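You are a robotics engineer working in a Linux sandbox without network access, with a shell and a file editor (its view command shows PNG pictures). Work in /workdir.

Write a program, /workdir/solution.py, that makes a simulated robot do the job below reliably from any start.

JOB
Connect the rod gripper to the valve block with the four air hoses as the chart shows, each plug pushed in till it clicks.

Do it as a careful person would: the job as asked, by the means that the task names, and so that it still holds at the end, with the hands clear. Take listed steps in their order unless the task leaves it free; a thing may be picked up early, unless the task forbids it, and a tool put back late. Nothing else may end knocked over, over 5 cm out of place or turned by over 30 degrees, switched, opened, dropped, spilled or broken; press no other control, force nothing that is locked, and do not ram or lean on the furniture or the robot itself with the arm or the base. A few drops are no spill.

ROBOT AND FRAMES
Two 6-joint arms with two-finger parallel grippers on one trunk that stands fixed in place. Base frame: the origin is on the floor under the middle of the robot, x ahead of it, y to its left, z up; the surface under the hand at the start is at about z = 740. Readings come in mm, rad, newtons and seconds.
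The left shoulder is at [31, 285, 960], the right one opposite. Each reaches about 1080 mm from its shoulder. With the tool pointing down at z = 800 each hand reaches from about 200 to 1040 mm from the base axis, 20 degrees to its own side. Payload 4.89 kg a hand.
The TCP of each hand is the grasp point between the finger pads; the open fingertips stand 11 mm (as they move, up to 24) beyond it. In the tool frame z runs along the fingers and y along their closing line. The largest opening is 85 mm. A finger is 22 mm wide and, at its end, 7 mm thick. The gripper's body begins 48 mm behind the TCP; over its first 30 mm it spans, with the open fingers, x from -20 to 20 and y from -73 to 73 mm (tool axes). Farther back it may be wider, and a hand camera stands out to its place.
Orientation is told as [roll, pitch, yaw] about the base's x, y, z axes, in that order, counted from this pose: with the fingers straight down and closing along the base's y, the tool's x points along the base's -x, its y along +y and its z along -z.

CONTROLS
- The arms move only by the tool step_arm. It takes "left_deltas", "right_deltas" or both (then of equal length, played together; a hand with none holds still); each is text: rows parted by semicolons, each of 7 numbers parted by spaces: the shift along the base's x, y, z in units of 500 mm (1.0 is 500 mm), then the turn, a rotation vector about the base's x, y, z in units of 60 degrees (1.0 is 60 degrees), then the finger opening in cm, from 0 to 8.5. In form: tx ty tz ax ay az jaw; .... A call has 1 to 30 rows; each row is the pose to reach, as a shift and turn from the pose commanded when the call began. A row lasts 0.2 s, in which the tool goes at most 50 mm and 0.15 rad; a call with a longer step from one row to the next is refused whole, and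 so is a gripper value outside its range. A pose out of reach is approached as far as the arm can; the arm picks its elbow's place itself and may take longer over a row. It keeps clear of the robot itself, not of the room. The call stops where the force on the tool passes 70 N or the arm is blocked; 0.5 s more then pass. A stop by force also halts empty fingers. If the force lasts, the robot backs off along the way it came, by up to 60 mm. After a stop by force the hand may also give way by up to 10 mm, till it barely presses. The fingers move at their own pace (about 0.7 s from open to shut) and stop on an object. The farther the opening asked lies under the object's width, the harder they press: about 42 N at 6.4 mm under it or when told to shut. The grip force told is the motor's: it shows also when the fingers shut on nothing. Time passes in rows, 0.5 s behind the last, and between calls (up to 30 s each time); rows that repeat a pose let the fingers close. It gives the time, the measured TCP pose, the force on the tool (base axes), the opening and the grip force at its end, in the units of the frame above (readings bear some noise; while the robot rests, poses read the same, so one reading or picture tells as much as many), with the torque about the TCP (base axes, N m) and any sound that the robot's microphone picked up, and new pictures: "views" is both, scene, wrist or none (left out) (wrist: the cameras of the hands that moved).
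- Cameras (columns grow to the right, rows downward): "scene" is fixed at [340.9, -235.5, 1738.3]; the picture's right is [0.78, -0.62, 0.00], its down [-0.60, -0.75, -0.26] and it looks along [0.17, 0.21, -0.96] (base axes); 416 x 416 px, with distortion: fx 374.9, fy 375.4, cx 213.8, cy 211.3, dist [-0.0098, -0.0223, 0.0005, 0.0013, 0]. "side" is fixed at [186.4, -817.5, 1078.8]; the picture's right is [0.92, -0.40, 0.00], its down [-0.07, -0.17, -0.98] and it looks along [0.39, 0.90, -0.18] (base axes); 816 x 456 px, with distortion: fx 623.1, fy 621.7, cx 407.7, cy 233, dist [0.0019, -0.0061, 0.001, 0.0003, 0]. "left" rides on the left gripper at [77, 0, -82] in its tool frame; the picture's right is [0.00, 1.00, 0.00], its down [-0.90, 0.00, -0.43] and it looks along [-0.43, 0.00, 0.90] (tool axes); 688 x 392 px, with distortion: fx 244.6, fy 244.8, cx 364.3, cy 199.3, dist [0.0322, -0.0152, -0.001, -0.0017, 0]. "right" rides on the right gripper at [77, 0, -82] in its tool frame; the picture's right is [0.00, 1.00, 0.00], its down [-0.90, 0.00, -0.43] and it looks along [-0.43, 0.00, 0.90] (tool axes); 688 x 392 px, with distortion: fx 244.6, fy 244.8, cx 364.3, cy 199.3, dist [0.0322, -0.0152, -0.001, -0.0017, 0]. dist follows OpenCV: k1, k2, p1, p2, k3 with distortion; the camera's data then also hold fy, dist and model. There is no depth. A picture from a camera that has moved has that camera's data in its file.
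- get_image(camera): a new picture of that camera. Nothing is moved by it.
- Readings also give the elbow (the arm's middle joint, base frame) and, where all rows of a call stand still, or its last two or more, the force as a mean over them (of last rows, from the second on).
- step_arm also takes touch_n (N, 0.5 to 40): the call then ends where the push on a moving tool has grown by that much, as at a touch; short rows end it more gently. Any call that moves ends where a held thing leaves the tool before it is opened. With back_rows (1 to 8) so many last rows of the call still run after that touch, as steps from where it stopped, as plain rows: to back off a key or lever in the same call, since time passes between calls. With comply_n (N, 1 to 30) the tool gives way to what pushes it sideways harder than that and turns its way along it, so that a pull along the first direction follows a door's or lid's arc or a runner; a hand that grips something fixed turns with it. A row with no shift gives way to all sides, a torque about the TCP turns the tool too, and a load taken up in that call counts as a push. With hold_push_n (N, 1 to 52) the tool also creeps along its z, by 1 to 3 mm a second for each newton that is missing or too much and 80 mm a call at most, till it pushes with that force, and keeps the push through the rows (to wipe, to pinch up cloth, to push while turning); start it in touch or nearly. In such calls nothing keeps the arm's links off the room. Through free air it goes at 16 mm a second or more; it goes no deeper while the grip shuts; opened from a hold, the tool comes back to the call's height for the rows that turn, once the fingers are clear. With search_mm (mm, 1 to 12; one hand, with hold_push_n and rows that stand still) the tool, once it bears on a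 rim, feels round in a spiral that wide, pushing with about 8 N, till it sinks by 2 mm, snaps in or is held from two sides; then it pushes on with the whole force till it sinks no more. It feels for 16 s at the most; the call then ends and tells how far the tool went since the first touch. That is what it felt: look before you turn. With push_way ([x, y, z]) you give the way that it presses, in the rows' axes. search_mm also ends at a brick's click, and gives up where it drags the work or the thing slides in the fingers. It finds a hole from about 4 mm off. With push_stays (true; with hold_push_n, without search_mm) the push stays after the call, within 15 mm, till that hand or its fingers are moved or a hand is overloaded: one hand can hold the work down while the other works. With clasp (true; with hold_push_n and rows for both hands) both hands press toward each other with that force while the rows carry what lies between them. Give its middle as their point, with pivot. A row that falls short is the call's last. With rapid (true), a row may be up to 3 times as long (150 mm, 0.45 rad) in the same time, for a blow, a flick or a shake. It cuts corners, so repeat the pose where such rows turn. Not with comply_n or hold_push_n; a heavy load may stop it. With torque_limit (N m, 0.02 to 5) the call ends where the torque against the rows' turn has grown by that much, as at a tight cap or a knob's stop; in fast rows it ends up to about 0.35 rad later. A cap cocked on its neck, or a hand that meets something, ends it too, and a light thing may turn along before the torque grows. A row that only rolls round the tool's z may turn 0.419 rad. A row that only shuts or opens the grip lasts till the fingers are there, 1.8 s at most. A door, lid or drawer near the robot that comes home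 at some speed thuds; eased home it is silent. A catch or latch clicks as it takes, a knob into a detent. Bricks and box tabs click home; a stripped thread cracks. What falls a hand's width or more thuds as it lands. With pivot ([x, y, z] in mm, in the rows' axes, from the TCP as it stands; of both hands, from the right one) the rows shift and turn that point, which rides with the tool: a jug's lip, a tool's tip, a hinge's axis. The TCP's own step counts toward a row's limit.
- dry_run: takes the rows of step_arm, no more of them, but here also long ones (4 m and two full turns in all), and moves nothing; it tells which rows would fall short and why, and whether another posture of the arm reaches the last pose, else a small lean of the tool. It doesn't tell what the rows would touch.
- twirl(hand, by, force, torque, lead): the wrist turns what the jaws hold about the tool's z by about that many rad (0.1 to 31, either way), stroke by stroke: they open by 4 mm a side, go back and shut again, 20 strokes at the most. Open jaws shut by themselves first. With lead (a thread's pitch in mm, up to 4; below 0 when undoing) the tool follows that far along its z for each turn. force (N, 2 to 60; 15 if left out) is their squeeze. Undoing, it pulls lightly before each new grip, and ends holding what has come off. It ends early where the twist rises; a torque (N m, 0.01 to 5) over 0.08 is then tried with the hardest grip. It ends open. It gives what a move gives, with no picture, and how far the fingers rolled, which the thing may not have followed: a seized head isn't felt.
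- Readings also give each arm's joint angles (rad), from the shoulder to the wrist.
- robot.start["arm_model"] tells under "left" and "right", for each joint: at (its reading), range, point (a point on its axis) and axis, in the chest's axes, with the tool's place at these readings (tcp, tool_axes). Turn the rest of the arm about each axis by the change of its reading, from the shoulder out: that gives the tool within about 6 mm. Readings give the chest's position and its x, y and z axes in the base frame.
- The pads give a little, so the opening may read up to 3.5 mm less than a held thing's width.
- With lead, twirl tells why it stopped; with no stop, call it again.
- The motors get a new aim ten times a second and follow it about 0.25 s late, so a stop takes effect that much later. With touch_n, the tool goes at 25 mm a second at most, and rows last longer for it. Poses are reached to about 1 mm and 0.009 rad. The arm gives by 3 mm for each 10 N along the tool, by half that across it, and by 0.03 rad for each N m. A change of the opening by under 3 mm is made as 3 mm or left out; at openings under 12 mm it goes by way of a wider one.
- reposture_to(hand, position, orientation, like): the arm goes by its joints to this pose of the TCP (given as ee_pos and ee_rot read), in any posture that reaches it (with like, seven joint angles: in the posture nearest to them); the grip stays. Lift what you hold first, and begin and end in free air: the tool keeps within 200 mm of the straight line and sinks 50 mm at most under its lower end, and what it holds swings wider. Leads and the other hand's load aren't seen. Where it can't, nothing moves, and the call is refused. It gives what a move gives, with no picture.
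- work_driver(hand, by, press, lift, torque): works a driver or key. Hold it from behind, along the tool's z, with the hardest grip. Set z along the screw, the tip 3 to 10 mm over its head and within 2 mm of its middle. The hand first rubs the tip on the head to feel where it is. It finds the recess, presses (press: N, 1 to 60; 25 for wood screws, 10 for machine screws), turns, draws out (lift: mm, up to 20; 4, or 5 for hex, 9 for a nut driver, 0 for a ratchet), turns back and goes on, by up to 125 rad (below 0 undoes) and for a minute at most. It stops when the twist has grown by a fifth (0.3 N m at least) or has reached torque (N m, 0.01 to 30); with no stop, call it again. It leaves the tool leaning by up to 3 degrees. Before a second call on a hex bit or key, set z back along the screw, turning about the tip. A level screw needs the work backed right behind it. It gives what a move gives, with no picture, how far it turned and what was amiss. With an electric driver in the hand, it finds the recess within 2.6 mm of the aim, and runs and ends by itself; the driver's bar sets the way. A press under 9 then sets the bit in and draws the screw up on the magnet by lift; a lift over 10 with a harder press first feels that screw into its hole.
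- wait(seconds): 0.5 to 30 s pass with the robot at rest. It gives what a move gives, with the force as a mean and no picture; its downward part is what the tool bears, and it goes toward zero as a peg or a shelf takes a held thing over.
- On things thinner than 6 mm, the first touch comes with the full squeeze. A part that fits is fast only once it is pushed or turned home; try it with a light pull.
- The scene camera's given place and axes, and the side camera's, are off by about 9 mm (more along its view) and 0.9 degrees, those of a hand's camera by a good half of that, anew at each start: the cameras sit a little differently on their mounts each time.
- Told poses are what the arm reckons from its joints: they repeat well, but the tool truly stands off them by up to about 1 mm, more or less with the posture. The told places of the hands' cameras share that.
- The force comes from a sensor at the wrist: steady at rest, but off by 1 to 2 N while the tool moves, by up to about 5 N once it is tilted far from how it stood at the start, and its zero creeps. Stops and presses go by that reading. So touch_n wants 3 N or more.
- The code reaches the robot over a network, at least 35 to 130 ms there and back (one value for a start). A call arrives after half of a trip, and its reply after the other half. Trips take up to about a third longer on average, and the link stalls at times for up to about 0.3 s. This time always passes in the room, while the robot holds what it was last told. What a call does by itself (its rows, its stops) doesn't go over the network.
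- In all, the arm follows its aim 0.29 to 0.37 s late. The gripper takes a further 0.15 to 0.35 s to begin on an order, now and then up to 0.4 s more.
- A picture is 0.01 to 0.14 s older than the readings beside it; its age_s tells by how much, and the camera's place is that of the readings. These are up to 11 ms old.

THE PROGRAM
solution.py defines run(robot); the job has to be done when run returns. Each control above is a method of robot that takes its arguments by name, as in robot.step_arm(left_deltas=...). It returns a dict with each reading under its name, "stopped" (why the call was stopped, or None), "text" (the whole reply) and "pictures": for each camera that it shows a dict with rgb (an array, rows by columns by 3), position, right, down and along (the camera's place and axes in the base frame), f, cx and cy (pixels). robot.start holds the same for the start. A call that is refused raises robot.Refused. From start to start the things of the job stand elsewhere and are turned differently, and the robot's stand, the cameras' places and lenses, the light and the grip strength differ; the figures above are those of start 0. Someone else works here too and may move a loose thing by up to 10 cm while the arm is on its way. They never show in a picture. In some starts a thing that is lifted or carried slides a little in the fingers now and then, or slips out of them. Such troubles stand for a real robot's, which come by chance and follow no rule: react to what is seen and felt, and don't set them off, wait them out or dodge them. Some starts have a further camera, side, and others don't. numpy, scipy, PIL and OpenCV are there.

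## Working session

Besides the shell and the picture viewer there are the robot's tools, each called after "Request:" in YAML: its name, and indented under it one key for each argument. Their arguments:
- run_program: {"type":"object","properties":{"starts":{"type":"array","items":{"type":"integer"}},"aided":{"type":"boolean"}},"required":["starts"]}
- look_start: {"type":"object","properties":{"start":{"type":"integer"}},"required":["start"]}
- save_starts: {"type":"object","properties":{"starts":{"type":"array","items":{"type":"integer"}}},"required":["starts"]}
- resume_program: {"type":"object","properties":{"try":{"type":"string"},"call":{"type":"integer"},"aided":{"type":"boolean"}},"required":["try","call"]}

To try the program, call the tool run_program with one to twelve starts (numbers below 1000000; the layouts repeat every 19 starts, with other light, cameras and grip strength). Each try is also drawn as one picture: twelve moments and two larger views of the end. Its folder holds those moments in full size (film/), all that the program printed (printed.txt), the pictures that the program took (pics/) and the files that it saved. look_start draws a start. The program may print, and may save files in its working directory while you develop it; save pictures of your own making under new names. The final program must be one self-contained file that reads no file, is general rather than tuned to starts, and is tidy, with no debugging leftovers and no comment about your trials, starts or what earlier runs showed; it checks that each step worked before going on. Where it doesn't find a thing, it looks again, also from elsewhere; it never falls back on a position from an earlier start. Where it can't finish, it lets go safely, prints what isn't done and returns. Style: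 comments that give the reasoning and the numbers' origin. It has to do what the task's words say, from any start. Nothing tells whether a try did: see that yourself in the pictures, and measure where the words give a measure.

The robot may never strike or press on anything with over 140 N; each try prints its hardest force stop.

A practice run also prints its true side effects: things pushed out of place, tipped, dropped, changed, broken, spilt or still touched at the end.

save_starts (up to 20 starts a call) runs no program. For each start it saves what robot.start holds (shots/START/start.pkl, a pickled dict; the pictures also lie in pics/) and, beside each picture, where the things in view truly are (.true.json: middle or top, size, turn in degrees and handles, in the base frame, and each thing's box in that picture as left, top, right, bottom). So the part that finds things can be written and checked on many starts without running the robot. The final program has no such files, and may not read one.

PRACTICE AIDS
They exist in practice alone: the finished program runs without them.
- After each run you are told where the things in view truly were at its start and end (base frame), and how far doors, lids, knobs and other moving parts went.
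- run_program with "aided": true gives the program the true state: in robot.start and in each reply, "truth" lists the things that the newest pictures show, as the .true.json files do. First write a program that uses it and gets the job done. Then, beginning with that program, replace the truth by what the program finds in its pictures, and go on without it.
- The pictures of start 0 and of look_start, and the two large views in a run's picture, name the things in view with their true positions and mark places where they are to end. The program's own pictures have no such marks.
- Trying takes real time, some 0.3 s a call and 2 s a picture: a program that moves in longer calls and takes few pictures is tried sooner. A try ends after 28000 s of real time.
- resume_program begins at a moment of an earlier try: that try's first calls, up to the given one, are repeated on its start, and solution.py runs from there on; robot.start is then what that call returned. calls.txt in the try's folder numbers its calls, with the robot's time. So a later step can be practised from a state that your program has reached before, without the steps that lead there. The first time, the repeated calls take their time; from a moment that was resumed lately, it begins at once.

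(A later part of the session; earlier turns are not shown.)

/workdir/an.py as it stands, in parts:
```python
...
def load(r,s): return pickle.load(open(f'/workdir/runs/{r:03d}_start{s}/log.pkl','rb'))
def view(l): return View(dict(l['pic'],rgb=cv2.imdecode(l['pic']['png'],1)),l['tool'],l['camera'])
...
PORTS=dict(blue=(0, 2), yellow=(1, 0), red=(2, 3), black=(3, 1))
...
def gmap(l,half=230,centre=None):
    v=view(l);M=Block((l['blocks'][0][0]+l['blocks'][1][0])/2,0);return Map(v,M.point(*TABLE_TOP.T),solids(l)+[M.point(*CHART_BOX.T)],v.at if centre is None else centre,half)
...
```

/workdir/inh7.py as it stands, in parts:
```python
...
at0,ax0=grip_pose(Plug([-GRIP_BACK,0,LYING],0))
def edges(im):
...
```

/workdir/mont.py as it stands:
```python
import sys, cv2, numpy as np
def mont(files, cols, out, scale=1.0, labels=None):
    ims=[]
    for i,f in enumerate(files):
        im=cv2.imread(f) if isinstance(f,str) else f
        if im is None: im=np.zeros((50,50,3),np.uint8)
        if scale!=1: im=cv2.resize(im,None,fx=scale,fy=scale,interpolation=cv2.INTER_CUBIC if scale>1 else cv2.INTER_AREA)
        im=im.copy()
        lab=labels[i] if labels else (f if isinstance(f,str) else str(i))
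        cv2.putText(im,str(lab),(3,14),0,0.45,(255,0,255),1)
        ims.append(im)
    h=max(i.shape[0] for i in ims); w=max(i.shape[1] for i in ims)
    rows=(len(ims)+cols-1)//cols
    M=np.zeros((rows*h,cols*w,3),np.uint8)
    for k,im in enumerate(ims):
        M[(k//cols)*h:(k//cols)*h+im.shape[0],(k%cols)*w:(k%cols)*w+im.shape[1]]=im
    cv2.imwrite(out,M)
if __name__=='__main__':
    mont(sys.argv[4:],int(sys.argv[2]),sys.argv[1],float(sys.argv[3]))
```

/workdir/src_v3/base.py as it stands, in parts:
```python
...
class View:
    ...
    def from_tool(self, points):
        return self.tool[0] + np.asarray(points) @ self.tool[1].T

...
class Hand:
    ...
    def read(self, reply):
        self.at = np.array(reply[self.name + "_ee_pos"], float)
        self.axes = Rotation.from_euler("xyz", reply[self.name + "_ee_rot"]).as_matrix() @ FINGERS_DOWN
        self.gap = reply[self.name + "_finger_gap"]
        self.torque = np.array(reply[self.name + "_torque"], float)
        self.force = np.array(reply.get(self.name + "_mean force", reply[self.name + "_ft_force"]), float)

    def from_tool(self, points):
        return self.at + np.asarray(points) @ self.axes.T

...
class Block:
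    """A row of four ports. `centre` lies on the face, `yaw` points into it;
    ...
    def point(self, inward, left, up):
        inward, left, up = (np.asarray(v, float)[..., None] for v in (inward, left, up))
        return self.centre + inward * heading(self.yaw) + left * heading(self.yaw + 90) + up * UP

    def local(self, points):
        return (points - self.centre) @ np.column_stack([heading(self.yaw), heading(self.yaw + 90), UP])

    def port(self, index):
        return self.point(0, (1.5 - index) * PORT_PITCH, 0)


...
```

```bash
cd /workdir && cat src/hoses.py src/shapes.py src/dev.py
```

```text
# ------------------------------------------------------- hoses and their plugs
# A plug, along its axis from its middle (measured in the hand cameras): taper from
# -21, coloured sleeve from -16 to -1, metal collar to 9, nipple to 21.
PLUG_RADIUS = 7.0
PLUG_HALF = 21.0
LYING = TABLE + PLUG_RADIUS
COLOURS = ("red", "yellow", "blue", "black")
CLEAR_FIT = 0.72        # free plugs fit to 0.75 and better, bends and crossings to 0.7 at most


class Plug:
    def __init__(self, centre, yaw, score=0.0):
        self.centre, self.yaw, self.score = np.array(centre, float), (float(yaw) + 180) % 360 - 180, score

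    def point(self, along, left=0.0):
        along, left = (np.asarray(v, float)[..., None] for v in (along, left))
        return self.centre + along * heading(self.yaw) + left * heading(self.yaw + 90)


def box(xs, ys, zs):
    return np.array(list(itertools.product(xs, ys, zs)), float)


def colour_masks(rgb, background):
    """Each hose colour's share (0 to 1) in each pixel. The hoses' channel contrasts are
    about 0.45, and 0.18 where half a pixel is table. Black has at most half of the table's
    light, and shadows have two thirds at least."""
    r, g, b = np.moveaxis(rgb, -1, 0)
    def share(more, less):
        return np.clip(((more - less) / (more + less + 0.15) - 0.07) / 0.22, 0, 1)
    yellow, blue = share(g, b), share(b, r)
    red = share(r, g) * (1 - yellow)
    black = np.clip((0.64 - rgb.max(-1) / background) / 0.16, 0, 1) * (1 - np.max([red, yellow, blue], 0))
    return dict(red=red, yellow=yellow, blue=blue, black=black)


class Map:
    """A view laid out on the level of lying plugs, a pixel to the mm, and split by hose colour.
    What the `solids` cover or lies outside the `field` (all given by corner points) is marked as hidden."""

    def __init__(self, view, field, solids, centre, half, level=LYING):
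        self.eye, self.level, self.origin = view.at, level, np.round(centre[:2]) - half
        steps = np.arange(2 * half + 1)
        grid = np.stack(np.broadcast_arrays(self.origin[0] + steps[:, None], self.origin[1] + steps, level), -1)
        rgb = view.sample(view.rgb, grid)
        hidden = np.ones(grid.shape[:2], np.uint8)
        self.paint(hidden, field, 0)
        hidden[np.isnan(rgb[..., 0])] = 1
        for solid in solids:
            if solid[:, 2].min() < self.eye[2] - 10:
                self.paint(hidden, np.minimum(solid, [np.inf, np.inf, self.eye[2] - 10]), 1)
        self.rgb = rgb = cv2.GaussianBlur(np.nan_to_num(rgb), (0, 0), 0.6)
        self.hidden = cv2.dilate(hidden, np.ones((5, 5))).astype(np.float32)
        # Closing over 41 mm wipes out even two plugs side by side and leaves the table's own shading.
        light = cv2.GaussianBlur(rgb.mean(2), (0, 0), 1.5) * (1 - self.hidden)
        background = cv2.morphologyEx(light, cv2.MORPH_CLOSE, np.ones((41, 41))) + 1e-3
        self.masks = {name: mask * (1 - self.hidden) for name, mask in colour_masks(rgb, background).items()}
        self.masks["black"] *= background > 0.4
        self.any = np.minimum(sum(self.masks.values()), 1)

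    def pixels(self, points):
        way = np.asarray(points) - self.eye
        onto = self.eye[:2] + way[..., :2] * (self.level - self.eye[2]) / way[..., 2:]
        return (onto - self.origin)[..., ::-1]

    def paint(self, image, corners, value):
        cv2.fillConvexPoly(image, cv2.convexHull(np.round(self.pixels(corners)).astype(np.int32)), value)

    def value(self, image, points, outside=0.0):
        return pick(image, self.pixels(points), outside)

    def unknown(self, colour):
        """Where a hose of that colour could be without being seen."""
        return np.minimum(self.hidden + self.any - self.masks[colour], 1).clip(0)

    def plugs(self):
        return {colour: find_plugs(self, colour) for colour in COLOURS}

    def taken(self):
        """Where something lies or may lie: hoses, hidden ground, and the plugs' metal ends, which no colour shows."""
        taken = ((self.any > 0.6) | (self.hidden > 0)).astype(np.uint8)
        for plug in itertools.chain(*self.plugs.values()):
            if plug.score > CLEAR_FIT:
                for reach, half in ((9, 6.5), (PLUG_HALF, 3)):
                    self.paint(taken, plug.point(*box([0, reach], [-half, half], [0]).T[:2]), 1)
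        return taken

    def free(self):
        return clearance(self.taken)


def plug_probes():
    """Rows of (along, across, radius there, coloured or not, weight) about a plug's outline."""
    parts = [([-15, -11, -7, -2.2], [-5.5, -2, 2, 5.5], 7, 1, 3.0),     # sleeve
             ([-18.5], [-4.4, 4.4], 5.8, 1, 0.5),                       # taper
             ([-24, -28, -32], [-1.2, 1.2], 3, 1, 1.0),                 # hose
             ([0.2, 2.5, 6], [-4.5, -1.5, 1.5, 4.5], 7, 0, 2.5),        # collar
             ([-14, -10, -6, -2], [-8.2, 8.2], 0, 0, 1.0),              # beside the sleeve
             ([-20.5], [-7.2, 7.2], 0, 0, 0.5),                         # beside the taper
             ([-24.5, -28], [-5.3, 5.3], 0, 0, 1.5)]                    # beside the hose
    rows = np.array([(u, v, r, on, weight / len(us) / len(vs))
                     for us, vs, r, on, weight in parts for u in us for v in vs])
    return rows / [1, 1, 1, 1, rows[:, 4].sum()]


PROBES = plug_probes()


def plug_likeness(ground, colour, unknown, centres, axes):
    """How well plugs at these middles and axes would explain the map: 1 at best."""
    along, across, radius, coloured, weight = PROBES.T
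    sideways = np.cross(axes, ground.eye - centres)
    sideways /= np.linalg.norm(sideways, axis=-1, keepdims=True)
    facing = np.cross(sideways, axes)
    bulge = np.sqrt(np.maximum(radius ** 2 - across ** 2, 0))
    points = centres[:, None] + sum(part[:, None] * way[:, None]
                                    for part, way in ((along, axes), (across, sideways), (bulge, facing)))
    seen, doubt = np.moveaxis(ground.value(np.dstack([ground.masks[colour], unknown]), points), -1, 0)
    wrong = abs(seen - coloured) * (1 - doubt) + doubt * (0.15 + 0.35 * coloured)
    # Most probes also fit a bare hose, which can't fill the sleeve, or a sleeve
    # taken crosswise, which has no hose behind it.
    sleeve, hose = (1 - wrong[:, (radius == r) & (coloured == 1)].mean(1) for r in (7, 3))
    return (1 - wrong @ weight) * sleeve * (0.5 + 0.5 * hose)


def fit_plug(ground, colour, unknown, plug, rounds):
    """The best fit near `plug`; `rounds` lists (reach in mm, reach in degrees) of ever finer searches."""
    for reach, turn in rounds:
        shifts = np.linspace(-reach, reach, 7)
        trials = box(shifts, shifts, np.linspace(-turn, turn, max(7, int(turn / 5) + 1)))
        centres, yaws = plug.centre + trials * [1, 1, 0], np.radians(plug.yaw + trials[:, 2])
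        scores = plug_likeness(ground, colour, unknown, centres, np.column_stack([np.cos(yaws), np.sin(yaws), 0 * yaws]))
        # Averaging the near-best steadies the result against the pixel grain.
        share = np.exp((scores - scores.max()) / 0.004) * (abs(trials[:, 2] - trials[scores.argmax(), 2]) < 25)
        shift = share @ trials / share.sum()
        plug = Plug(plug.centre + shift * [1, 1, 0], plug.yaw + shift[2], scores.max())
    return plug


def find_plugs(ground, colour):
    """The plugs of that colour in the map, the clearest first."""
    unknown = ground.unknown(colour)
    disc = cv2.getStructuringElement(cv2.MORPH_ELLIPSE, (13, 13)).astype(np.float32)
    full = cv2.filter2D(ground.masks[colour], -1, disc / disc.sum())
    found = []
    for _ in range(14):
        i, j = np.unravel_index(full.argmax(), full.shape)
        if full[i, j] < 0.68:       # a hose alone fills 0.55 of the disc
            break
        cv2.circle(full, (int(j), int(i)), 11, 0, -1)
        sleeve = np.array([*(ground.origin + [i, j]), ground.level])
        trials = box([-3, 0, 3], [-3, 0, 3], np.arange(0, 360, 10))
        axes = np.array([heading(yaw) for yaw in trials[:, 2]])
        centres = sleeve + trials * [1, 1, 0] + 9 * axes
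        best = plug_likeness(ground, colour, unknown, centres, axes).argmax()
        found.append(fit_plug(ground, colour, unknown, Plug(centres[best], trials[best, 2]), [(3, 12), (1.2, 4)]))
    return distinct([plug for plug in found if plug.score > 0.45])


def distinct(plugs, apart=11):
    """Without repeats: two real plugs are at least their width (14) apart."""
    kept = []
    for plug in sorted(plugs, key=lambda p: -p.score):
        if all(np.linalg.norm(plug.point(-9) - other.point(-9)) > apart for other in kept):
            kept.append(plug)
    return kept


def trace(ground, colour, plug, length=260, stride=6.0):
    """The hose from a plug backward, as rows of (x, y, z, heading toward the plug), as far as it shows.
    Many paths are grown at once; the one that stays on the colour with the least bending wins."""
    worth = cv2.GaussianBlur(ground.masks[colour] + 0.5 * ground.unknown(colour), (0, 0), 1.5)
    bends = np.arange(-24, 25, 4)
    paths = np.array([[[*plug.point(-PLUG_HALF)[:2], TABLE + 3, plug.yaw]]])
    scores = np.zeros(1)
    for _ in range(int(length / stride)):
        yaws = (paths[:, -1, 3, None] + bends).ravel()
        paths = np.repeat(paths, len(bends), 0)
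        ends = paths[:, -1, :3] - stride * np.column_stack([np.cos(np.radians(yaws)), np.sin(np.radians(yaws)), 0 * yaws])
        scores = (scores[:, None] - (bends / 30) ** 2).ravel() + ground.value(worth, ends, 0.5)
        order = np.argsort(-scores)
        cells = np.round(np.column_stack([ends[:, :2] / 2, yaws / 8]))[order]
        keep = order[np.sort(np.unique(cells, axis=0, return_index=True)[1])[:60]]
        paths = np.concatenate([paths[keep], np.column_stack([ends, yaws])[keep, None]], 1)
        scores = scores[keep]
    shown = ground.value(ground.masks[colour], paths[0, :, :3]) > 0.4
    lost = np.flatnonzero(np.convolve(shown, np.ones(7))[6:len(shown)] == 0)
    return paths[0, :max(1, np.flatnonzero(shown[:lost[0] if len(lost) else None]).max(initial=0) + 1)]


def clearance(taken):
    """Each pixel's distance from the edge of what is taken; specks under 3 mm don't count."""
    solid = cv2.morphologyEx(taken, cv2.MORPH_OPEN, np.ones((3, 3)))
    return cv2.distanceTransform(1 - solid, cv2.DIST_L2, 5) - 0.5


def finger_slots(ground, spot, radius):
    """Where the fingers (22 by 7) best come down beside a round thing at `spot`:
    (the play that leaves them, how far the hand is left of the spot, the opening)."""
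    # Under 6 mm from the thing, so that no second hose fits in between.
    inner = np.arange(radius + 1.5, radius + 5.6, 0.5)
    along = np.linspace(-8.5, 8.5, 9)[:, None]
    plays = [ground.value(ground.free, spot.point(along, side * (inner + 3.5))).min(0) - 3.5 for side in (1, -1)]
    left, right = (inner[np.minimum(play, 3).argmax()] for play in plays)
    return min(play.max() for play in plays), (left - right) / 2, left + right


# ------------------------------------------------------- what stands in the way
def gripper_solids(at, axes, gap):
    """Convex parts of a hand: each finger with its links, and the body with the camera.
    Sizes are from the job sheet; the fingertips advance from 11 to 24 as they shut."""
    tip = 24.3 - 13.3 * (gap / 85) ** 3
    parts = []
    for side in (-1, 1):
        pad = box([-11.5, 11.5], [gap / 2 - 0.5, gap / 2 + 8], [tip, tip - 38])
        links = np.vstack([box([-11.5, 11.5], [gap / 2, gap / 2 + 14], [tip - 18]),
                           box([-20, 20], [gap / 2 - 8, gap / 2 + 32], [tip - 46]), box([-20, 20], [5, 75], [-62])])
        parts += [pad * [1, side, 1], links * [1, side, 1]]
    parts.append(np.vstack([box([-20, 20], [-75, 75], [-48]), box([-55, 55], [-75, 75], [-85, -220])]))
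    parts.append(box([55, 105], [-35, 35], [-65, -130]))
    return [at + part @ axes.T for part in parts]


# Boxes of a block as (inward, half width, height over the table), triangulated
# from the hand cameras: its base plate, its body, and the valves or jaws on top.
BLOCK_BOXES = [((-7, 92), 96, 9), ((-3, 85), 79, 84), ((20, 85), 79, 152)]


# As (inward, left, up) from midway between the blocks' ports, and measured in the hand cameras:
# the table top, and the room in which the chart stands, which is as colourful as the hoses.
TABLE_TOP = box([-372, 300], [-645, 645], [-PORT_HEIGHT])
CHART_BOX = box([105, 350], [-330, 330], [-PORT_HEIGHT, 340])


def block_solids(block):
    return [block.point(*box(inward, [-half, half], np.array([0, height]) - PORT_HEIGHT).T)
            for inward, half, height in BLOCK_BOXES]


def touches(boxes, at, axes, gap, margin=3.0):
    """Whether a hand in this pose would come within `margin` of a box (corner points, nearly square to the base)."""
    points = np.vstack([(share * part[:, None] + (1 - share) * part).reshape(-1, 3)
                        for part in gripper_solids(at, axes, gap) for share in (0.15, 0.3, 0.5)])
    return any(((points > corners.min(0) - margin) & (points < corners.max(0) + margin)).all(1).any()
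               for corners in boxes)


# ---- development logging (not part of the final program)
import pickle, sys, traceback
DEV_TIME = 700
LOG = dict(views=[], moves=[], notes=[])
_look, _move, _run = Arms.look, Arms.move, run
def _who():
    return [f.name for f in traceback.extract_stack() if f.name in Job.__dict__][-3:]
class _Spy:
    def __init__(s, r): s.r = r; s.n = 0; s.last = None; s.capped = False
    def __getattr__(s, k):
        a = getattr(s.r, k)
        if k in ("step_arm", "get_image", "dry_run", "wait"):
            def f(**kw):
                s.n += 1
                if s.last and s.last.get('time', 0) > DEV_TIME and not s.capped:
                    s.capped = True; raise Trouble('dev cap')
                s.last = a(**kw); return s.last
            return f
        return a
def look(self, hand):
    v = _look(self, hand); r = self.robot.last; p = r["pictures"][hand.name]
    pic = {k: x for k, x in p.items() if k != "rgb"}; pic["png"] = cv2.imencode(".png", p["rgb"])[1]
    o = self.other(hand)
    LOG["views"].append(dict(n=self.robot.n, who=_who(), cam=hand.name, pic=pic, tool=(hand.at, hand.axes), camera=hand.camera, gap=hand.gap,
                             truth=r.get("truth"), holding=hand.holding, other=(o.at, o.axes, o.gap, o.holding),
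                             seated=[(c, h.name) for c, h in JOB.seated], blocks=[(b.centre, b.yaw) for b in JOB.blocks.values()]))
    return v
def move(self, goals, **kw):
    s = _move(self, goals, **kw); r = self.robot.last
    LOG["moves"].append(dict(n=self.robot.n, who=_who(), stopped=s, heard=r.get("heard"), kw=kw, t=r["time"],
        hands={h.name: (np.array(g[0], float), h.at, h.force, h.gap) for h, g in goals.items()}))
    if (s and "touch_n" not in kw) or (r.get("heard") and r.get("heard") != "snap"):
        LOG["notes"].append(f"{self.robot.n} !! {_who()} stopped {s} heard {r.get('heard')}")
    return s
def note(self, tag, *a):
    def f(x):
        if isinstance(x, Plug): return "(%.1f %.1f %.0f s%.2f)" % (*x.centre[:2], x.yaw, x.score)
        if isinstance(x, Hand):
            self.arms.look(x); LOG["views"][-1]["tip"] = x.tip; LOG["views"][-1]["tag"] = tag
            T = [t for t in self.arms.robot.last.get("truth") or [] if "plug" in t["name"]]
            if not T: return x.name
            tip = x.from_tool(x.tip); fw = -x.axes[:, 0] * [1, 1, 0]; fw /= np.linalg.norm(fw)
            t = min(T, key=lambda t: np.linalg.norm(tip - 21 * fw - t["centre"])); p = np.radians(t["tilt"] - 90)
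            d = t["centre"] + 21 * (np.cos(p) * fw + np.sin(p) * UP) - tip
            return "%s tiperr[%.1f %.1f] pitch %d" % (x.name, d @ fw, d[2], t["tilt"] - 90)
        if isinstance(x, (float, np.floating)): return "%.2f" % x
        if isinstance(x, np.ndarray): return str(np.round(x, 1).tolist())
        return str(x)
    LOG["notes"].append(" ".join([str(self.arms.robot.n), "t%.0f" % LOG["moves"][-1]["t"], tag] + [f(x) for x in a]))
_init = Job.__init__
def init(self, robot):
    global JOB
    JOB = self; _init(self, robot)
Arms.look, Arms.move, Job.note, Job.__init__ = look, move, note, init
def run(robot):
    try:
        _run(_Spy(robot))
    finally:
        pickle.dump(LOG, open("log.pkl", "wb")); open("notes.txt", "w").write("\n".join(LOG["notes"]) + "\n")
```

```bash
cd /workdir && cat inh7.py && cat an.py && cat st.py && ls runs
```

```text
exec(open('/workdir/an.py').read())
P=pickle.load(open('face.pkl','rb'))
h=np.arange(9,-26,-0.2); y=np.arange(-8,8.1,0.2)
at0,ax0=grip_pose(Plug([-GRIP_BACK,0,LYING],0))
def edges(im):
    prof=im[:,abs(y)<1.6].mean((1,2))
    field=np.median(im[(h>-2)&(h<4)][:,(abs(y)>5.2)&(abs(y)<6.5)].mean(2))
    ins=np.flatnonzero((h<3.6)&(h>-1)); k=ins[prof[ins].argmin()]
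    if prof[k]>0.55*field: return None,None
    # first clear rise, then the half-way level of that step
    j=k+np.argmax(prof[k:]>prof[k]+0.16*field)
    top=prof[j:j+8].max(); j=k+np.argmax(prof[k:]>(prof[k]+top)/2)
    low=ndimage.gaussian_filter1d(im[:,abs(y)<2.5].min(2).mean(1),2.5); g=np.gradient(low); w=np.flatnonzero(h<-8)
    return h[j],h[w[g[w].argmin()]]
R=[];bad=[]
for l,im,a,e in P:
    t,ed=edges(im)
    if t is None: continue
    v=view(l); r=l['cam']=='right'; b=Block(*l['blocks'][r]); port=b.port(PORTS[l['colour']][r]); eye=b.local(v.at)
    def pts(x):
        u=np.array([np.cos(np.radians(x[2])),0,np.sin(np.radians(x[2]))]); n=np.cross(u,[0,1,0])
        g=np.array([-GRIP_BACK+x[0],0,LYING+x[1]])
        return (np.array([g+(GRIP_BACK+20.3)*u+3*n,g+(GRIP_BACK-1.3)*u+6.8*n,g+(GRIP_BACK+21)*u])-at0)@ax0
    def feat(x):
        p=b.local(v.from_tool(pts(x)[:2])); return (eye+(p-eye)*(eye[0]/(eye[0]-p[:,:1])))[:,2]
    x=optimize.least_squares(lambda x:[*(feat(x)-[t,ed])/0.4,*(x/[1.5,0.8,10])],[0,0,0]).x
    tt=l['c']+21*l['u']; tp=np.degrees(np.arcsin((ax0@l['u'])[2]))
    R.append((tp,x[2],*(ax0@(tt-pts(x)[2]))[[0,2]],*(ax0@(tt-l['tip']))[[0,2]],t))
    if abs(x[2]-tp)>3.5: bad.append((im,t,ed,f'{tp:.0f}/{x[2]:.0f}'))
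R=np.array(R); d=R[:,1]-R[:,0]
print(len(R),'pitch err',d.mean().round(2),d.std().round(2),d.min().round(1),d.max().round(1),'tip err',R[:,2:6].mean(0).round(2).tolist(),R[:,2:6].std(0).round(2).tolist(),abs(R[:,2:6]).max(0).round(2).tolist())
ims=[]
for im,t,e,_ in bad[:32]:
    o=np.clip(im*230/np.percentile(im,99),0,255).astype(np.uint8)[...,::-1].copy()
    for q in(t,e): k=int((9-q)*5); cv2.line(o,(0,k),(20,k),(0,255,0))
    ims.append(o)
if ims: mont(ims,16,'v/a.png',1,[b[3] for b in bad[:32]])
import pickle,sys,os,glob
exec(''.join(open(f'/workdir/src/{n}.py').read() for n in('base','calib','hoses','chart','shapes','work')))
from mont import mont
np.set_printoptions(precision=1,suppress=True,linewidth=200)
def load(r,s): return pickle.load(open(f'/workdir/runs/{r:03d}_start{s}/log.pkl','rb'))
def view(l): return View(dict(l['pic'],rgb=cv2.imdecode(l['pic']['png'],1)),l['tool'],l['camera'])
def raw(l): return cv2.imdecode(l['pic']['png'],1)[...,::-1]
def at(L,n): return min(L['views'],key=lambda l:abs(l['n']-n))
def moves(L,a,b):
    for m in L['moves']:
        if a<=m['n']<=b:
            print(m['n'],'t%.0f'%m['t'],[w for w in m['who'] if w!='go'][-1],*[f'{h[0]} {g} e{p-g} F{f} gap{gap}' for h,(g,p,f,gap) in m['hands'].items()],(m['stopped'] or '')[:28],m['heard'] or '')
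def tplugs(l,c=''): return [t for t in l['truth'] or [] if 'plug' in t['name'] and c in t['name']]
PORTS=dict(blue=(0, 2), yellow=(1, 0), red=(2, 3), black=(3, 1))
def solids(l):
    S=gripper_solids(*l['tool'],l['gap'])[:4]+gripper_solids(*l['other'][:3])
    B=[Block(*b) for b in l['blocks']]
    for b in B:S+=block_solids(b)
    for c,h in l['seated']:
        b=B[h=='right'];S.append(b.port(PORTS[c][h=='right'])-b.centre+b.point(*box([-33,0],[-8,8],[-8,8]).T))
    return S
def gmap(l,half=230,centre=None):
    v=view(l);M=Block((l['blocks'][0][0]+l['blocks'][1][0])/2,0);return Map(v,M.point(*TABLE_TOP.T),solids(l)+[M.point(*CHART_BOX.T)],v.at if centre is None else centre,half)
def show(m,taken=None):
    im=np.clip(m.rgb*170,0,255); im[m.hidden>0]*=[0.6,1,0.6]
    if taken is not None: im[(taken>0)&(m.hidden==0)]=im[(taken>0)&(m.hidden==0)]*0.6+[100,0,100]
    return np.ascontiguousarray(im.astype(np.uint8)[::-1,::-1,::-1])

def rawv(r,s,ns,cols=2,scale=1):
    L=load(r,s); ls=[at(L,n) for n in ns]
    mont([np.ascontiguousarray(raw(l)[::-1,::-1]) for l in ls],cols,'v/a.png',scale,[f"{s} {l['n']} {l['cam']} {l['who'][-2:]}" for l in ls])
def rawm(items,cols=2,scale=1):
    ims=[];labs=[]
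    for r,s,n in items:
        l=at(load(r,s),n); ims.append(np.ascontiguousarray(raw(l)[::-1,::-1])); labs.append(f"{s} {l['n']} {l['cam']} {l['who'][-2:-1]}")
    mont(ims,cols,'v/a.png',scale,labs)
import sys,re,glob,collections
r=sys.argv[1]
for d in sorted(glob.glob(f'runs/{int(r):03d}_start*'),key=lambda d:int(d.split('start')[1])):
    N=open(d+'/notes.txt').read().splitlines()
    seq=''
    for l in N:
        w=l.split()
        if len(w)<3: continue
        if w[1]=='!!': seq+='!' if 'left the tool' not in l else 'S'; continue
        k=w[2]
        if k=='hose': seq+=' '+w[3][:3].upper()+':'
        elif k=='pushed': seq+='+' if 'snap' in l else 'j'
        else: seq+=dict(plug='.',hover='h',held='G',missed='x',pull='P',before='i',entered='',port='').get(k,'?')
    print(d.split('start')[1],seq)
002_start0
003_start0
004_start0
005_start0
006_start0
006_start1
006_start2
006_start3
006_start4
006_start5
006_start6
006_start7
006_start8
006_start9
007_start2
008_start0
008_start1
008_start2
009_start0
010_start1
010_start5
010_start9
011_start1
011_start5
012_start0
012_start1
012_start15
012_start16
012_start17
012_start18
012_start2
012_start3
012_start4
012_start7
012_start8
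012_start9
013_start0
013_start1
013_start11
013_start12
013_start13
013_start15
013_start17
013_start18
013_start2
013_start3
013_start4
013_start6
```

```bash
cd /workdir && cat mont.py && cat > ov.py <<'E'
exec(open('/workdir/an.py').read())
# first overview map (both hands merged) of each start of a run
def first_map(r,s,k=0):
    L=load(r,s); ls=[l for l in L['views'] if l['who'][-2:]==['overview','ground']][2*k:2*k+2]
    M=Block((ls[0]['blocks'][0][0]+ls[0]['blocks'][1][0])/2,0)
    ms=[gmap(l,420,M.point(-150,0,0)) for l in ls]
    im=[np.clip(m.rgb*170,0,255)*(1-m.hidden[...,None]) for m in ms]
    w=[(1-m.hidden)*np.exp(-np.hypot(*np.meshgrid(np.arange(841)+m.origin[0]-m.eye[0],np.arange(841)+m.origin[1]-m.eye[1],indexing='ij'))/15) for m in ms]
    o=(im[0]*w[0][...,None]+im[1]*w[1][...,None])/(w[0]+w[1]+1e-30)[...,None]
    return np.ascontiguousarray(o.astype(np.uint8)[::-1,::-1,::-1][240:650])
if __name__=='__main__':
    it=[tuple(map(int,a.split(':'))) for a in sys.argv[1:]]
    mont([first_map(*i) for i in it],2,'v/a.png',1,[str(i) for i in it])
E
python ov.py 13:0 13:1 13:2 13:3 13:4 13:13 13:17 13:18
```

```text
import sys, cv2, numpy as np
def mont(files, cols, out, scale=1.0, labels=None):
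    ims=[]
    for i,f in enumerate(files):
        im=cv2.imread(f) if isinstance(f,str) else f
        if im is None: im=np.zeros((50,50,3),np.uint8)
        if scale!=1: im=cv2.resize(im,None,fx=scale,fy=scale,interpolation=cv2.INTER_CUBIC if scale>1 else cv2.INTER_AREA)
        im=im.copy()
        lab=labels[i] if labels else (f if isinstance(f,str) else str(i))
        cv2.putText(im,str(lab),(3,14),0,0.45,(255,0,255),1)
        ims.append(im)
    h=max(i.shape[0] for i in ims); w=max(i.shape[1] for i in ims)
    rows=(len(ims)+cols-1)//cols
    M=np.zeros((rows*h,cols*w,3),np.uint8)
    for k,im in enumerate(ims):
        M[(k//cols)*h:(k//cols)*h+im.shape[0],(k%cols)*w:(k%cols)*w+im.shape[1]]=im
    cv2.imwrite(out,M)
if __name__=='__main__':
    mont(sys.argv[4:],int(sys.argv[2]),sys.argv[1],float(sys.argv[3]))
```

View /workdir/v/a.png

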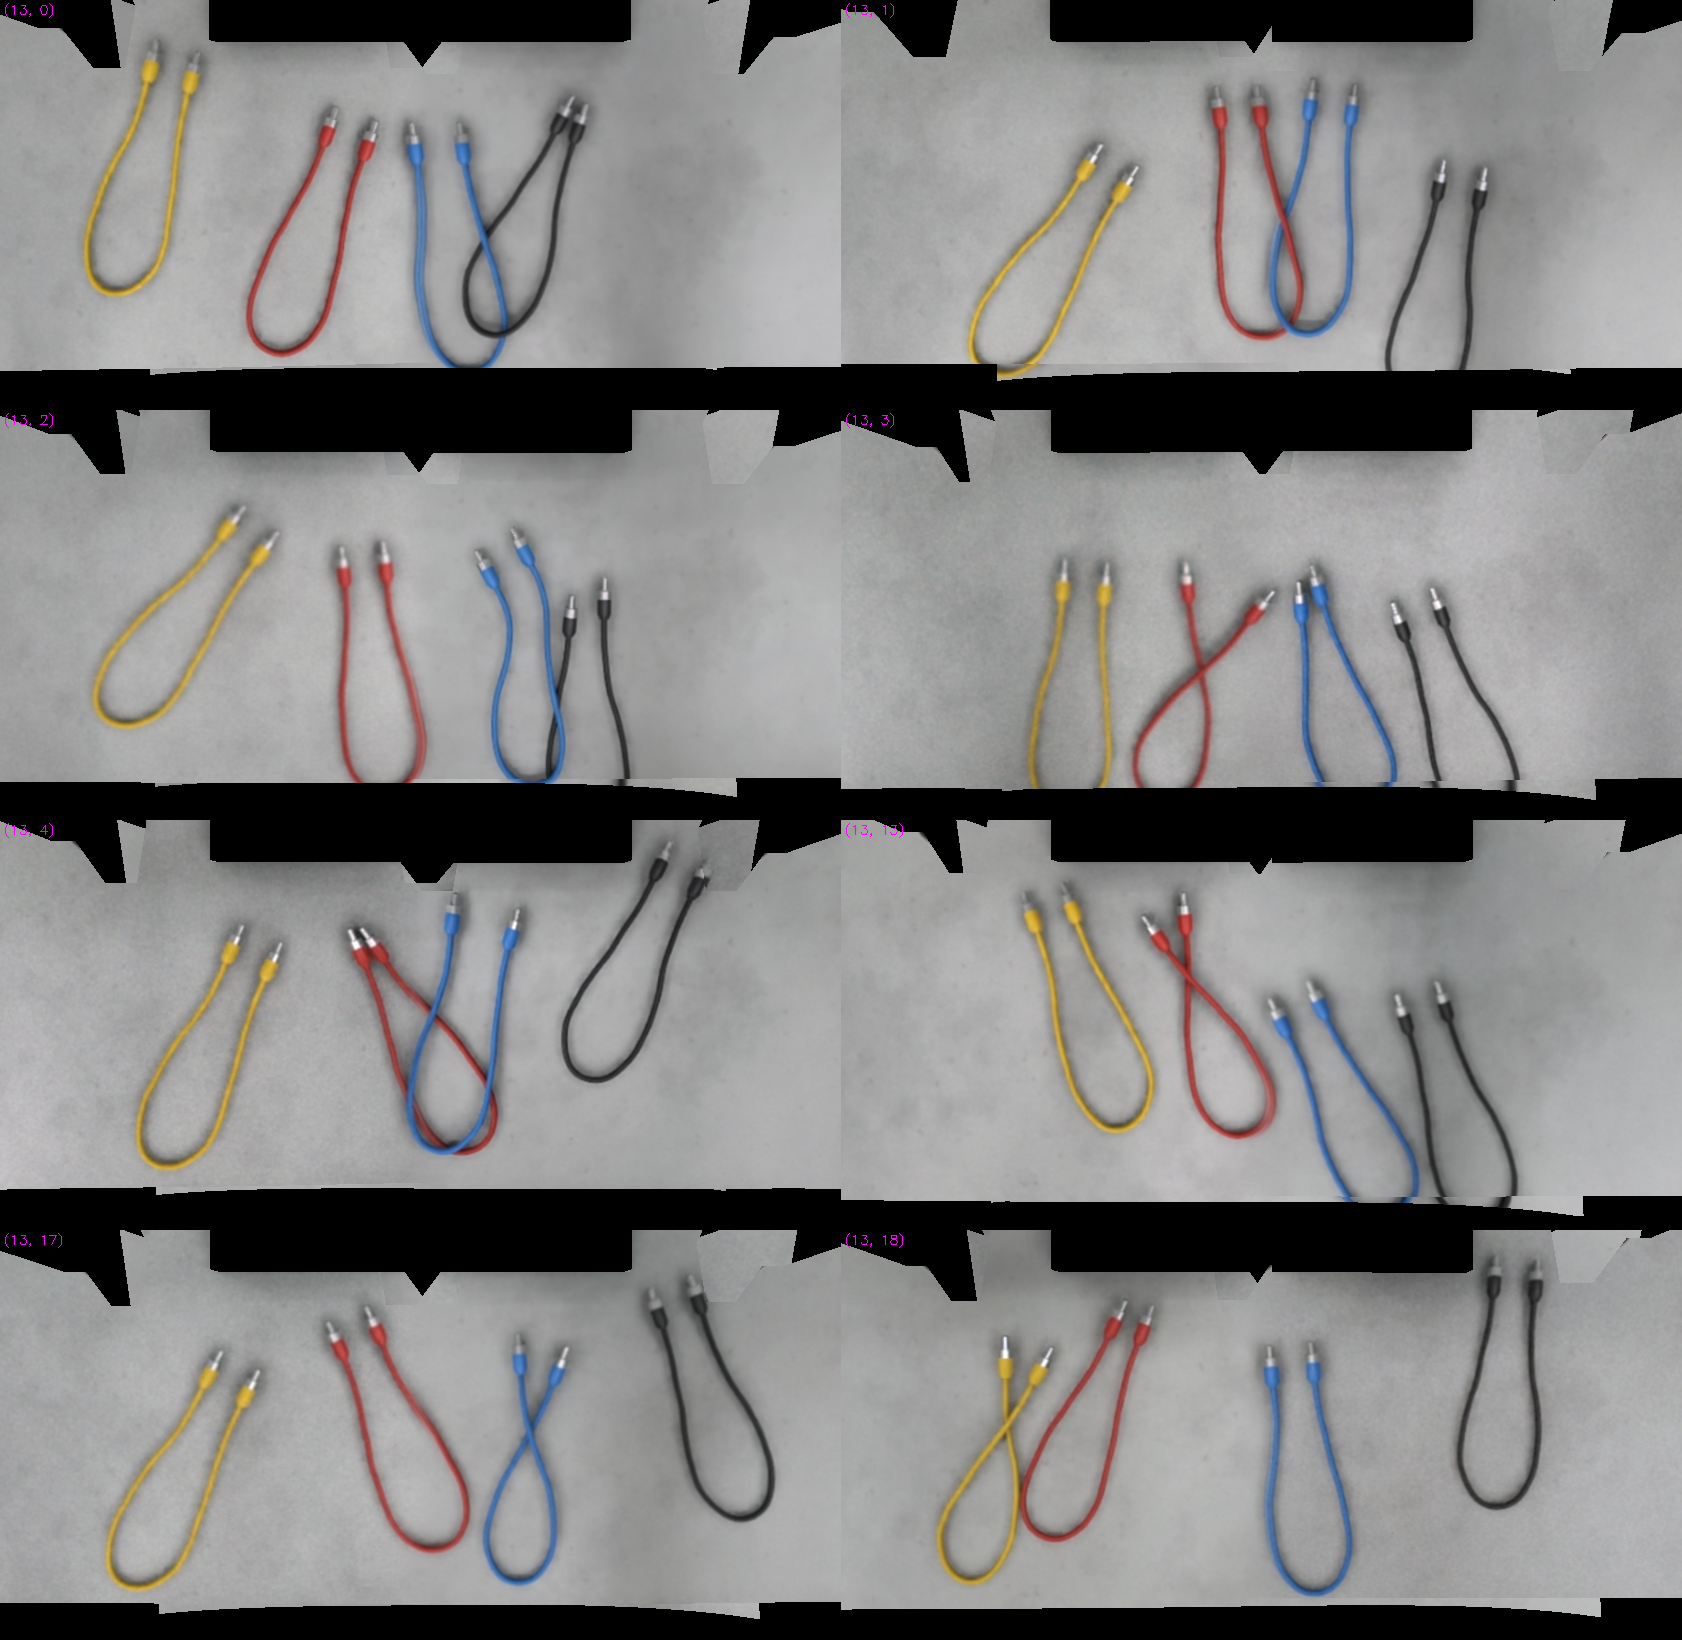

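```bash
cd /workdir && python st.py 13 && grep -v -E "entered|pushed|before|port " runs/013_start3/notes.txt | cut -c1-150 | sed -n 1,60p
```

```text
0  BLU:.hG.hGij+i+ RED:.hG.hGi+ij+ YEL:.hG.P.hGij+i+ BLA:.P.hG.ij+ BLA:. BLA:. BLA:. BLA:. BLA:. BLA:. BLA:. BLA:. BLA:. BLA:. BLA:. BLA:.Px.Px.Px.Px.Px
1  RED:.hG.hGi+ijjjjj BLU:.hG.hGij+i+ RED: YEL:.hG.hGij+i+ RED: BLA:.hG.hGij+i+ RED: RED: RED: RED: RED: RED: RED: RED: RED: RED:
2  RED:.hG.hGij+i+ BLU:.hG.P!x!.P.hGijjjj+i+ RED:.hGijjjjj RED:.P.hGi+ BLA:.hG.hGi+i+ YEL:.hG.P.hGi+ij+
3  RED:.hGiiijjjjj BLU:.P.hG.Px.hGij+i+ YEL:.hG.hGi+i+ BLA:.hG.h.h.h.hGi+i+ RED:.hGijjjjj RED:.P.P.P.P!.P!!!.P!.P!.P.P.P RED:.P!.P!.P!.P!.P!!.P.P
4  BLU:.hG.hGij+ij+ RED:.P.hG.hGi+i+ YEL:.hG.hGi+ij+ BLA:.P.P.hG.hGij+i+
6  BLU:.hG.hGij+ij+ RED:.hG.P.hG.hG.hGi+ij+ BLA:.hG.hGi+i+ YEL:.P.hG.hGi+ijjjj+
11  BLU:.hG.hGij+i+ RED:.hG.hGi+i+ YEL:.hG.hGi+ij+ BLA:.hG.P.hGij+i+
12  BLU:.hG.hGi+i+ BLA:.hG.hGi+iiii! BLA:.P.hGi+ RED:.P.P.hG.hGi+i+ YEL:.hG.hGi+ij+
13  BLU:.hG.hGi+i+ RED:.hG.hGi+i+ BLA:.hG.hGi+i+ YEL:.hG.hGi+i+
15  RED:.hG.P.hGi+i+ BLU:.P.P.hGijj+ BLU:.hGi+ YEL:.P.hG.hGij+ij+ BLA:.P.hG.hGi+i+
17  RED:.hG.hGi+i+ YEL:.hG.hGi+i+ BLU:.hG.Pxij+ BLU:.hGi+ BLA:.hG.hGi+i+
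18  BLU:.hG.hGi+i+ RED:.hG.Px.P.hGi+ij+ YEL:.hGiiijjjjj YEL:.hG.hGijj+ijj+ BLA:.P.hG.hGi+i+
21 t23 hose red (473.8 175.1 9 s0.91) (449.0 100.0 -42 s0.88) {'red': 288, 'yellow': 278, 'blue': 147, 'black': 157}
24 t32 plug red right (474.2 174.3 6 s0.97) 5.12 0.00 21.00
27 t35 hover red (474.2 174.3 6 s0.97) (475.0 174.6 6 s0.98) 1.24 0.18
30 t41 held red right tiperr[-1.2 4.2] pitch 6 740.00 13.50
72 t110 hose blue (458.6 -9.8 -11 s0.91) (468.5 -24.7 -1 s0.90) {'red': 471, 'yellow': 278, 'blue': 367, 'black': 348}
75 t120 plug blue left (457.7 -10.0 -11 s0.91) -4.00 1.00 19.00
75 t120 pull blue left (457.7 -10.0 -11 s0.91) 2 13.50 [10.0, 55.0, 0.0]
88 t141 plug blue left (468.1 51.6 0 s0.94) 5.38 -0.25 20.50
91 t144 hover blue (468.1 51.6 0 s0.94) (468.3 51.3 1 s0.97) 0.33 0.31
94 t150 held blue left tiperr[0.7 -0.0] pitch 0 740.00 13.50
99 t156 plug blue right (472.0 -24.4 -24 s0.97) -1.50 1.25 19.50
99 t156 pull blue right (472.0 -24.4 -24 s0.97) 2 14.50 [15.0, 55.0, 0.0]
104 t164 missed 11.80 13.90
108 t168 plug blue right (465.6 -14.6 -40 s0.97) 3.79 0.25 21.50
111 t172 hover blue (465.6 -14.6 -40 s0.97) (465.3 -14.0 -39 s0.97) -0.91 0.29
114 t178 held blue right tiperr[-0.2 -0.2] pitch 0 740.20 13.90
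140 t212 hose yellow (472.7 256.1 -1 s0.88) (476.3 297.8 -1 s0.88) {'red': 471, 'yellow': 427, 'black': 349}
143 t221 plug yellow right (473.2 256.3 -4 s0.97) 4.94 0.00 22.00
146 t225 hover yellow (473.2 256.3 -4 s0.97) (472.5 256.3 -4 s0.97) -1.01 0.11
149 t231 held yellow right tiperr[0.5 0.1] pitch 0 739.90 13.50
154 t238 plug yellow left (485.7 287.0 18 s0.93) 5.19 0.00 21.00
157 t241 hover yellow (485.7 287.0 18 s0.93) (485.8 286.9 19 s0.96) 0.17 0.19
160 t247 held yellow left tiperr[1.1 1.1] pitch 0 739.90 13.90
186 t281 hose black (434.7 -40.1 20 s0.95) (426.0 -258.1 -44 s0.86) {'red': 471, 'black': 499}
189 t290 plug black left (432.8 -40.4 19 s0.92) 5.70 0.00 20.00
192 t293 hover black (432.8 -40.4 19 s0.92) (432.3 -40.8 18 s0.99) -0.94 0.25
195 t299 held black left tiperr[1.5 -0.6] pitch -1 740.20 13.50
199 t303 plug black right (426.2 -260.2 -36 s0.99) 4.84 0.00 22.00
203 t308 hover black (426.2 -260.2 -36 s0.99) (438.5 -251.4 -50 s0.15) 8.41 14.05
206 t311 plug black right (433.3 -223.2 -32 s0.98) 4.96 0.00 21.00
210 t316 hover black (433.3 -223.2 -32 s0.98) (434.0 -218.1 -32 s0.99) -3.99 4.25
213 t319 plug black right (434.9 -215.5 -32 s0.97) 4.59 0.25 21.50
217 t323 hover black (434.9 -215.5 -32 s0.97) (437.2 -203.2 -30 s0.94) -7.24 11.65
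220 t326 plug black right (438.4 -204.2 -30 s0.96) 3.77 0.25 21.50
224 t330 hover black (438.4 -204.2 -30 s0.96) (437.9 -203.3 -31 s0.99) -1.27 0.50
227 t336 held black right tiperr[-0.1 -0.2] pitch 0 740.20 13.90
253 t371 hose red (452.1 -174.4 -43 s0.93) (474.5 -145.8 -19 s0.93) {'red': 560}
256 t379 plug red left (473.0 -145.8 -18 s0.90) 4.07 -0.25 20.50
259 t382 hover red (473.0 -145.8 -18 s0.90) (474.8 -146.4 -18 s0.95) 2.93 0.00
262 t388 held red left tiperr[2.2 1.5] pitch 7 740.10 13.50
294 t440 hose red (453.1 249.9 5 s0.86) (429.5 221.4 -29 s0.86) {'red': 686}
297 t447 plug red right (426.1 220.4 -27 s0.96) 0.17 -1.00 19.00
297 t447 pull red right (426.1 220.4 -27 s0.96) 11 12.50 [-10.0, 70.0, 0.0]
311 t471 plug red right (421.5 292.3 -23 s0.94) -4.00 -1.00 19.00
311 t471 pull red right (421.5 292.3 -23 s0.94) 5 17.00 [10.0, 65.0, 0.0]
325 t494 plug red right (431.1 356.5 -25 s0.92) -4.00 -1.00 19.00
325 t494 pull red right (431.1 356.5 -25 s0.92) 4 17.00 [-15.0, -55.0, 0.0]
339 t516 plug red right (430.3 311.6 -10 s0.95) -4.00 1.00 19.00
339 t516 pull red right (430.3 311.6 -10 s0.95) 12 13.50 [-5.0, 55.0, 0.0]
349 !! ['travel', 'rise', 'go'] stopped fell short heard None
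351 t535 plug red right (424.8 330.3 -10 s0.88) -4.00 1.25 19.50
351 t535 pull red right (424.8 330.3 -10 s0.88) 11 13.00 [-10.0, 55.0, 0.0]
354 !! ['pull_free', 'travel', 'go'] stopped fell short heard None
356 !! ['travel', 'give_way', 'go'] stopped fell short heard None
357 !! ['look_down', 'travel', 'go'] stopped fell short heard None
361 t549 plug red left (423.1 330.2 -8 s0.83) -4.00 1.25 19.50
361 t549 pull red left (423.1 330.2 -8 s0.83) 12 13.00 [-5.0, 55.0, 0.0]
363 !! ['pull_free', 'travel', 'go'] stopped fell short heard None
366 t556 plug red left (423.3 330.2 -8 s0.83) -4.00 1.25 19.50
366 t556 pull red left (423.3 330.2 -8 s0.83) 13 13.50 [-5.0, 55.0, 0.0]
```

```bash
cd /workdir && cat >> inh7.py <<'E'
if len(sys.argv)>1:
    Q=[]
    for l,im,a,e in P:
        t,ed=edges(im); v=view(l); r=l['cam']=='right'; b=Block(*l['blocks'][r]); port=b.port(PORTS[l['colour']][r])
        tt=v.from_tool(l['c']+21*l['u']); q=b.local(tt)-b.local(port); tp=np.degrees(np.arcsin((ax0@l['u'])[2]))
        Q.append((q[0],q[2],tp,np.nan if t is None else t,np.nan if t is None else ed))
    Q=np.array(Q); Q=Q[np.argsort(Q[:,1])]
    print(Q[[0,1,2,5,10,20,40,60,70,75]]); print(Q[-16:])
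E
python inh7.py 1
```

```text
173 pitch err -0.73 0.68 -2.4 2.1 tip err [0.3, 0.14, 0.59, 0.47] [0.71, 0.55, 0.91, 0.98] [2.28, 1.78, 2.92, 5.16]
[[ -6.3  -1.8 -10.   -3.2 -15.2]
 [ -4.3  -0.7  -7.1  -2.2 -14.4]
 [ -4.8  -0.6  -3.   -1.6 -16. ]
 [ -5.8  -0.2   0.1  -1.  -15.8]
 [ -5.6   0.1   0.   -1.6 -15.4]
 [ -3.3   0.5   0.   -0.6 -16.4]
 [ -4.    0.8  -2.   -0.8 -14.6]
 [ -6.3   1.    0.    0.2 -13.6]
 [ -4.4   1.1   0.    0.  -13. ]
 [ -6.2   1.2   0.1   0.  -14. ]]
[[ -2.2   3.6   3.    2.2 -14.4]
 [ -4.1   3.6   2.5   nan   nan]
 [ -6.6   3.7   4.9   2.2 -14.6]
 [ -5.2   3.7   5.8   2.6 -13.2]
 [ -6.5   3.9   4.1   2.4 -12.4]
 [ -4.4   4.4   5.    1.  -17.2]
 [ -5.7   5.    5.8   nan   nan]
 [ -5.9   5.9   6.9   nan   nan]
 [ -7.6   7.5  21.    nan   nan]
 [ -8.5   8.3  23.    nan   nan]
 [ -6.8   9.4   6.8   nan   nan]
 [ -7.4   9.8  19.    nan   nan]
 [ -4.9   9.9   6.9   nan   nan]
 [ -7.3  13.4  28.3   nan   nan]
 [ -7.6  14.5  21.    nan   nan]
 [ -7.6  17.5  21.    nan   nan]]
```

```bash
cd /workdir && grep -n -E "black" runs/013_start0/notes.txt | grep -v port | cut -c1-130 | sed -n 4,14p; python - <<'E'
exec(open('/workdir/ov.py').read().split("if __name__")[0])
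L=load(13,0)
n=len([l for l in L['views'] if l['who'][-2:]==['overview','ground']])//2
print(n)
mont([first_map(13,0,k)[:, 150:750] for k in (1,2,3,4)],2,'v/a.png',1,list('1234'))
E
```

```text
45:177 t255 hose black (619.7 -276.6 -39 s0.97) (641.9 -234.3 -35 s0.73) {'black': 850}
46:180 t263 plug black left (621.0 -276.5 -39 s0.96) 4.69 0.00 22.00
47:180 t263 pull black left (621.0 -276.5 -39 s0.96) 3 14.00 [-35.0, -45.0, 0.0]
48:195 t287 plug black left (579.5 -323.0 -49 s0.96) 4.79 0.00 22.00
49:199 t293 hover black (579.5 -323.0 -49 s0.96) (579.6 -323.8 -52 s0.94) 0.99 0.43
50:202 t299 held black left tiperr[0.4 0.3] pitch 1 740.10 14.00
51:207 t306 plug black right (640.9 -234.5 -35 s0.80) -4.00 -0.75 18.50
52:210 t311 before black left tiperr[0.6 1.5] pitch 2
56:224 t329 hose black (636.6 -230.0 -33 s0.89) {'black': 1000}
57:226 t334 plug black right (636.6 -230.4 -34 s0.40) -4.00 -0.75 18.50
58:232 t340 hose black (636.8 -229.8 -33 s0.87) {'black': 1150}
28
```

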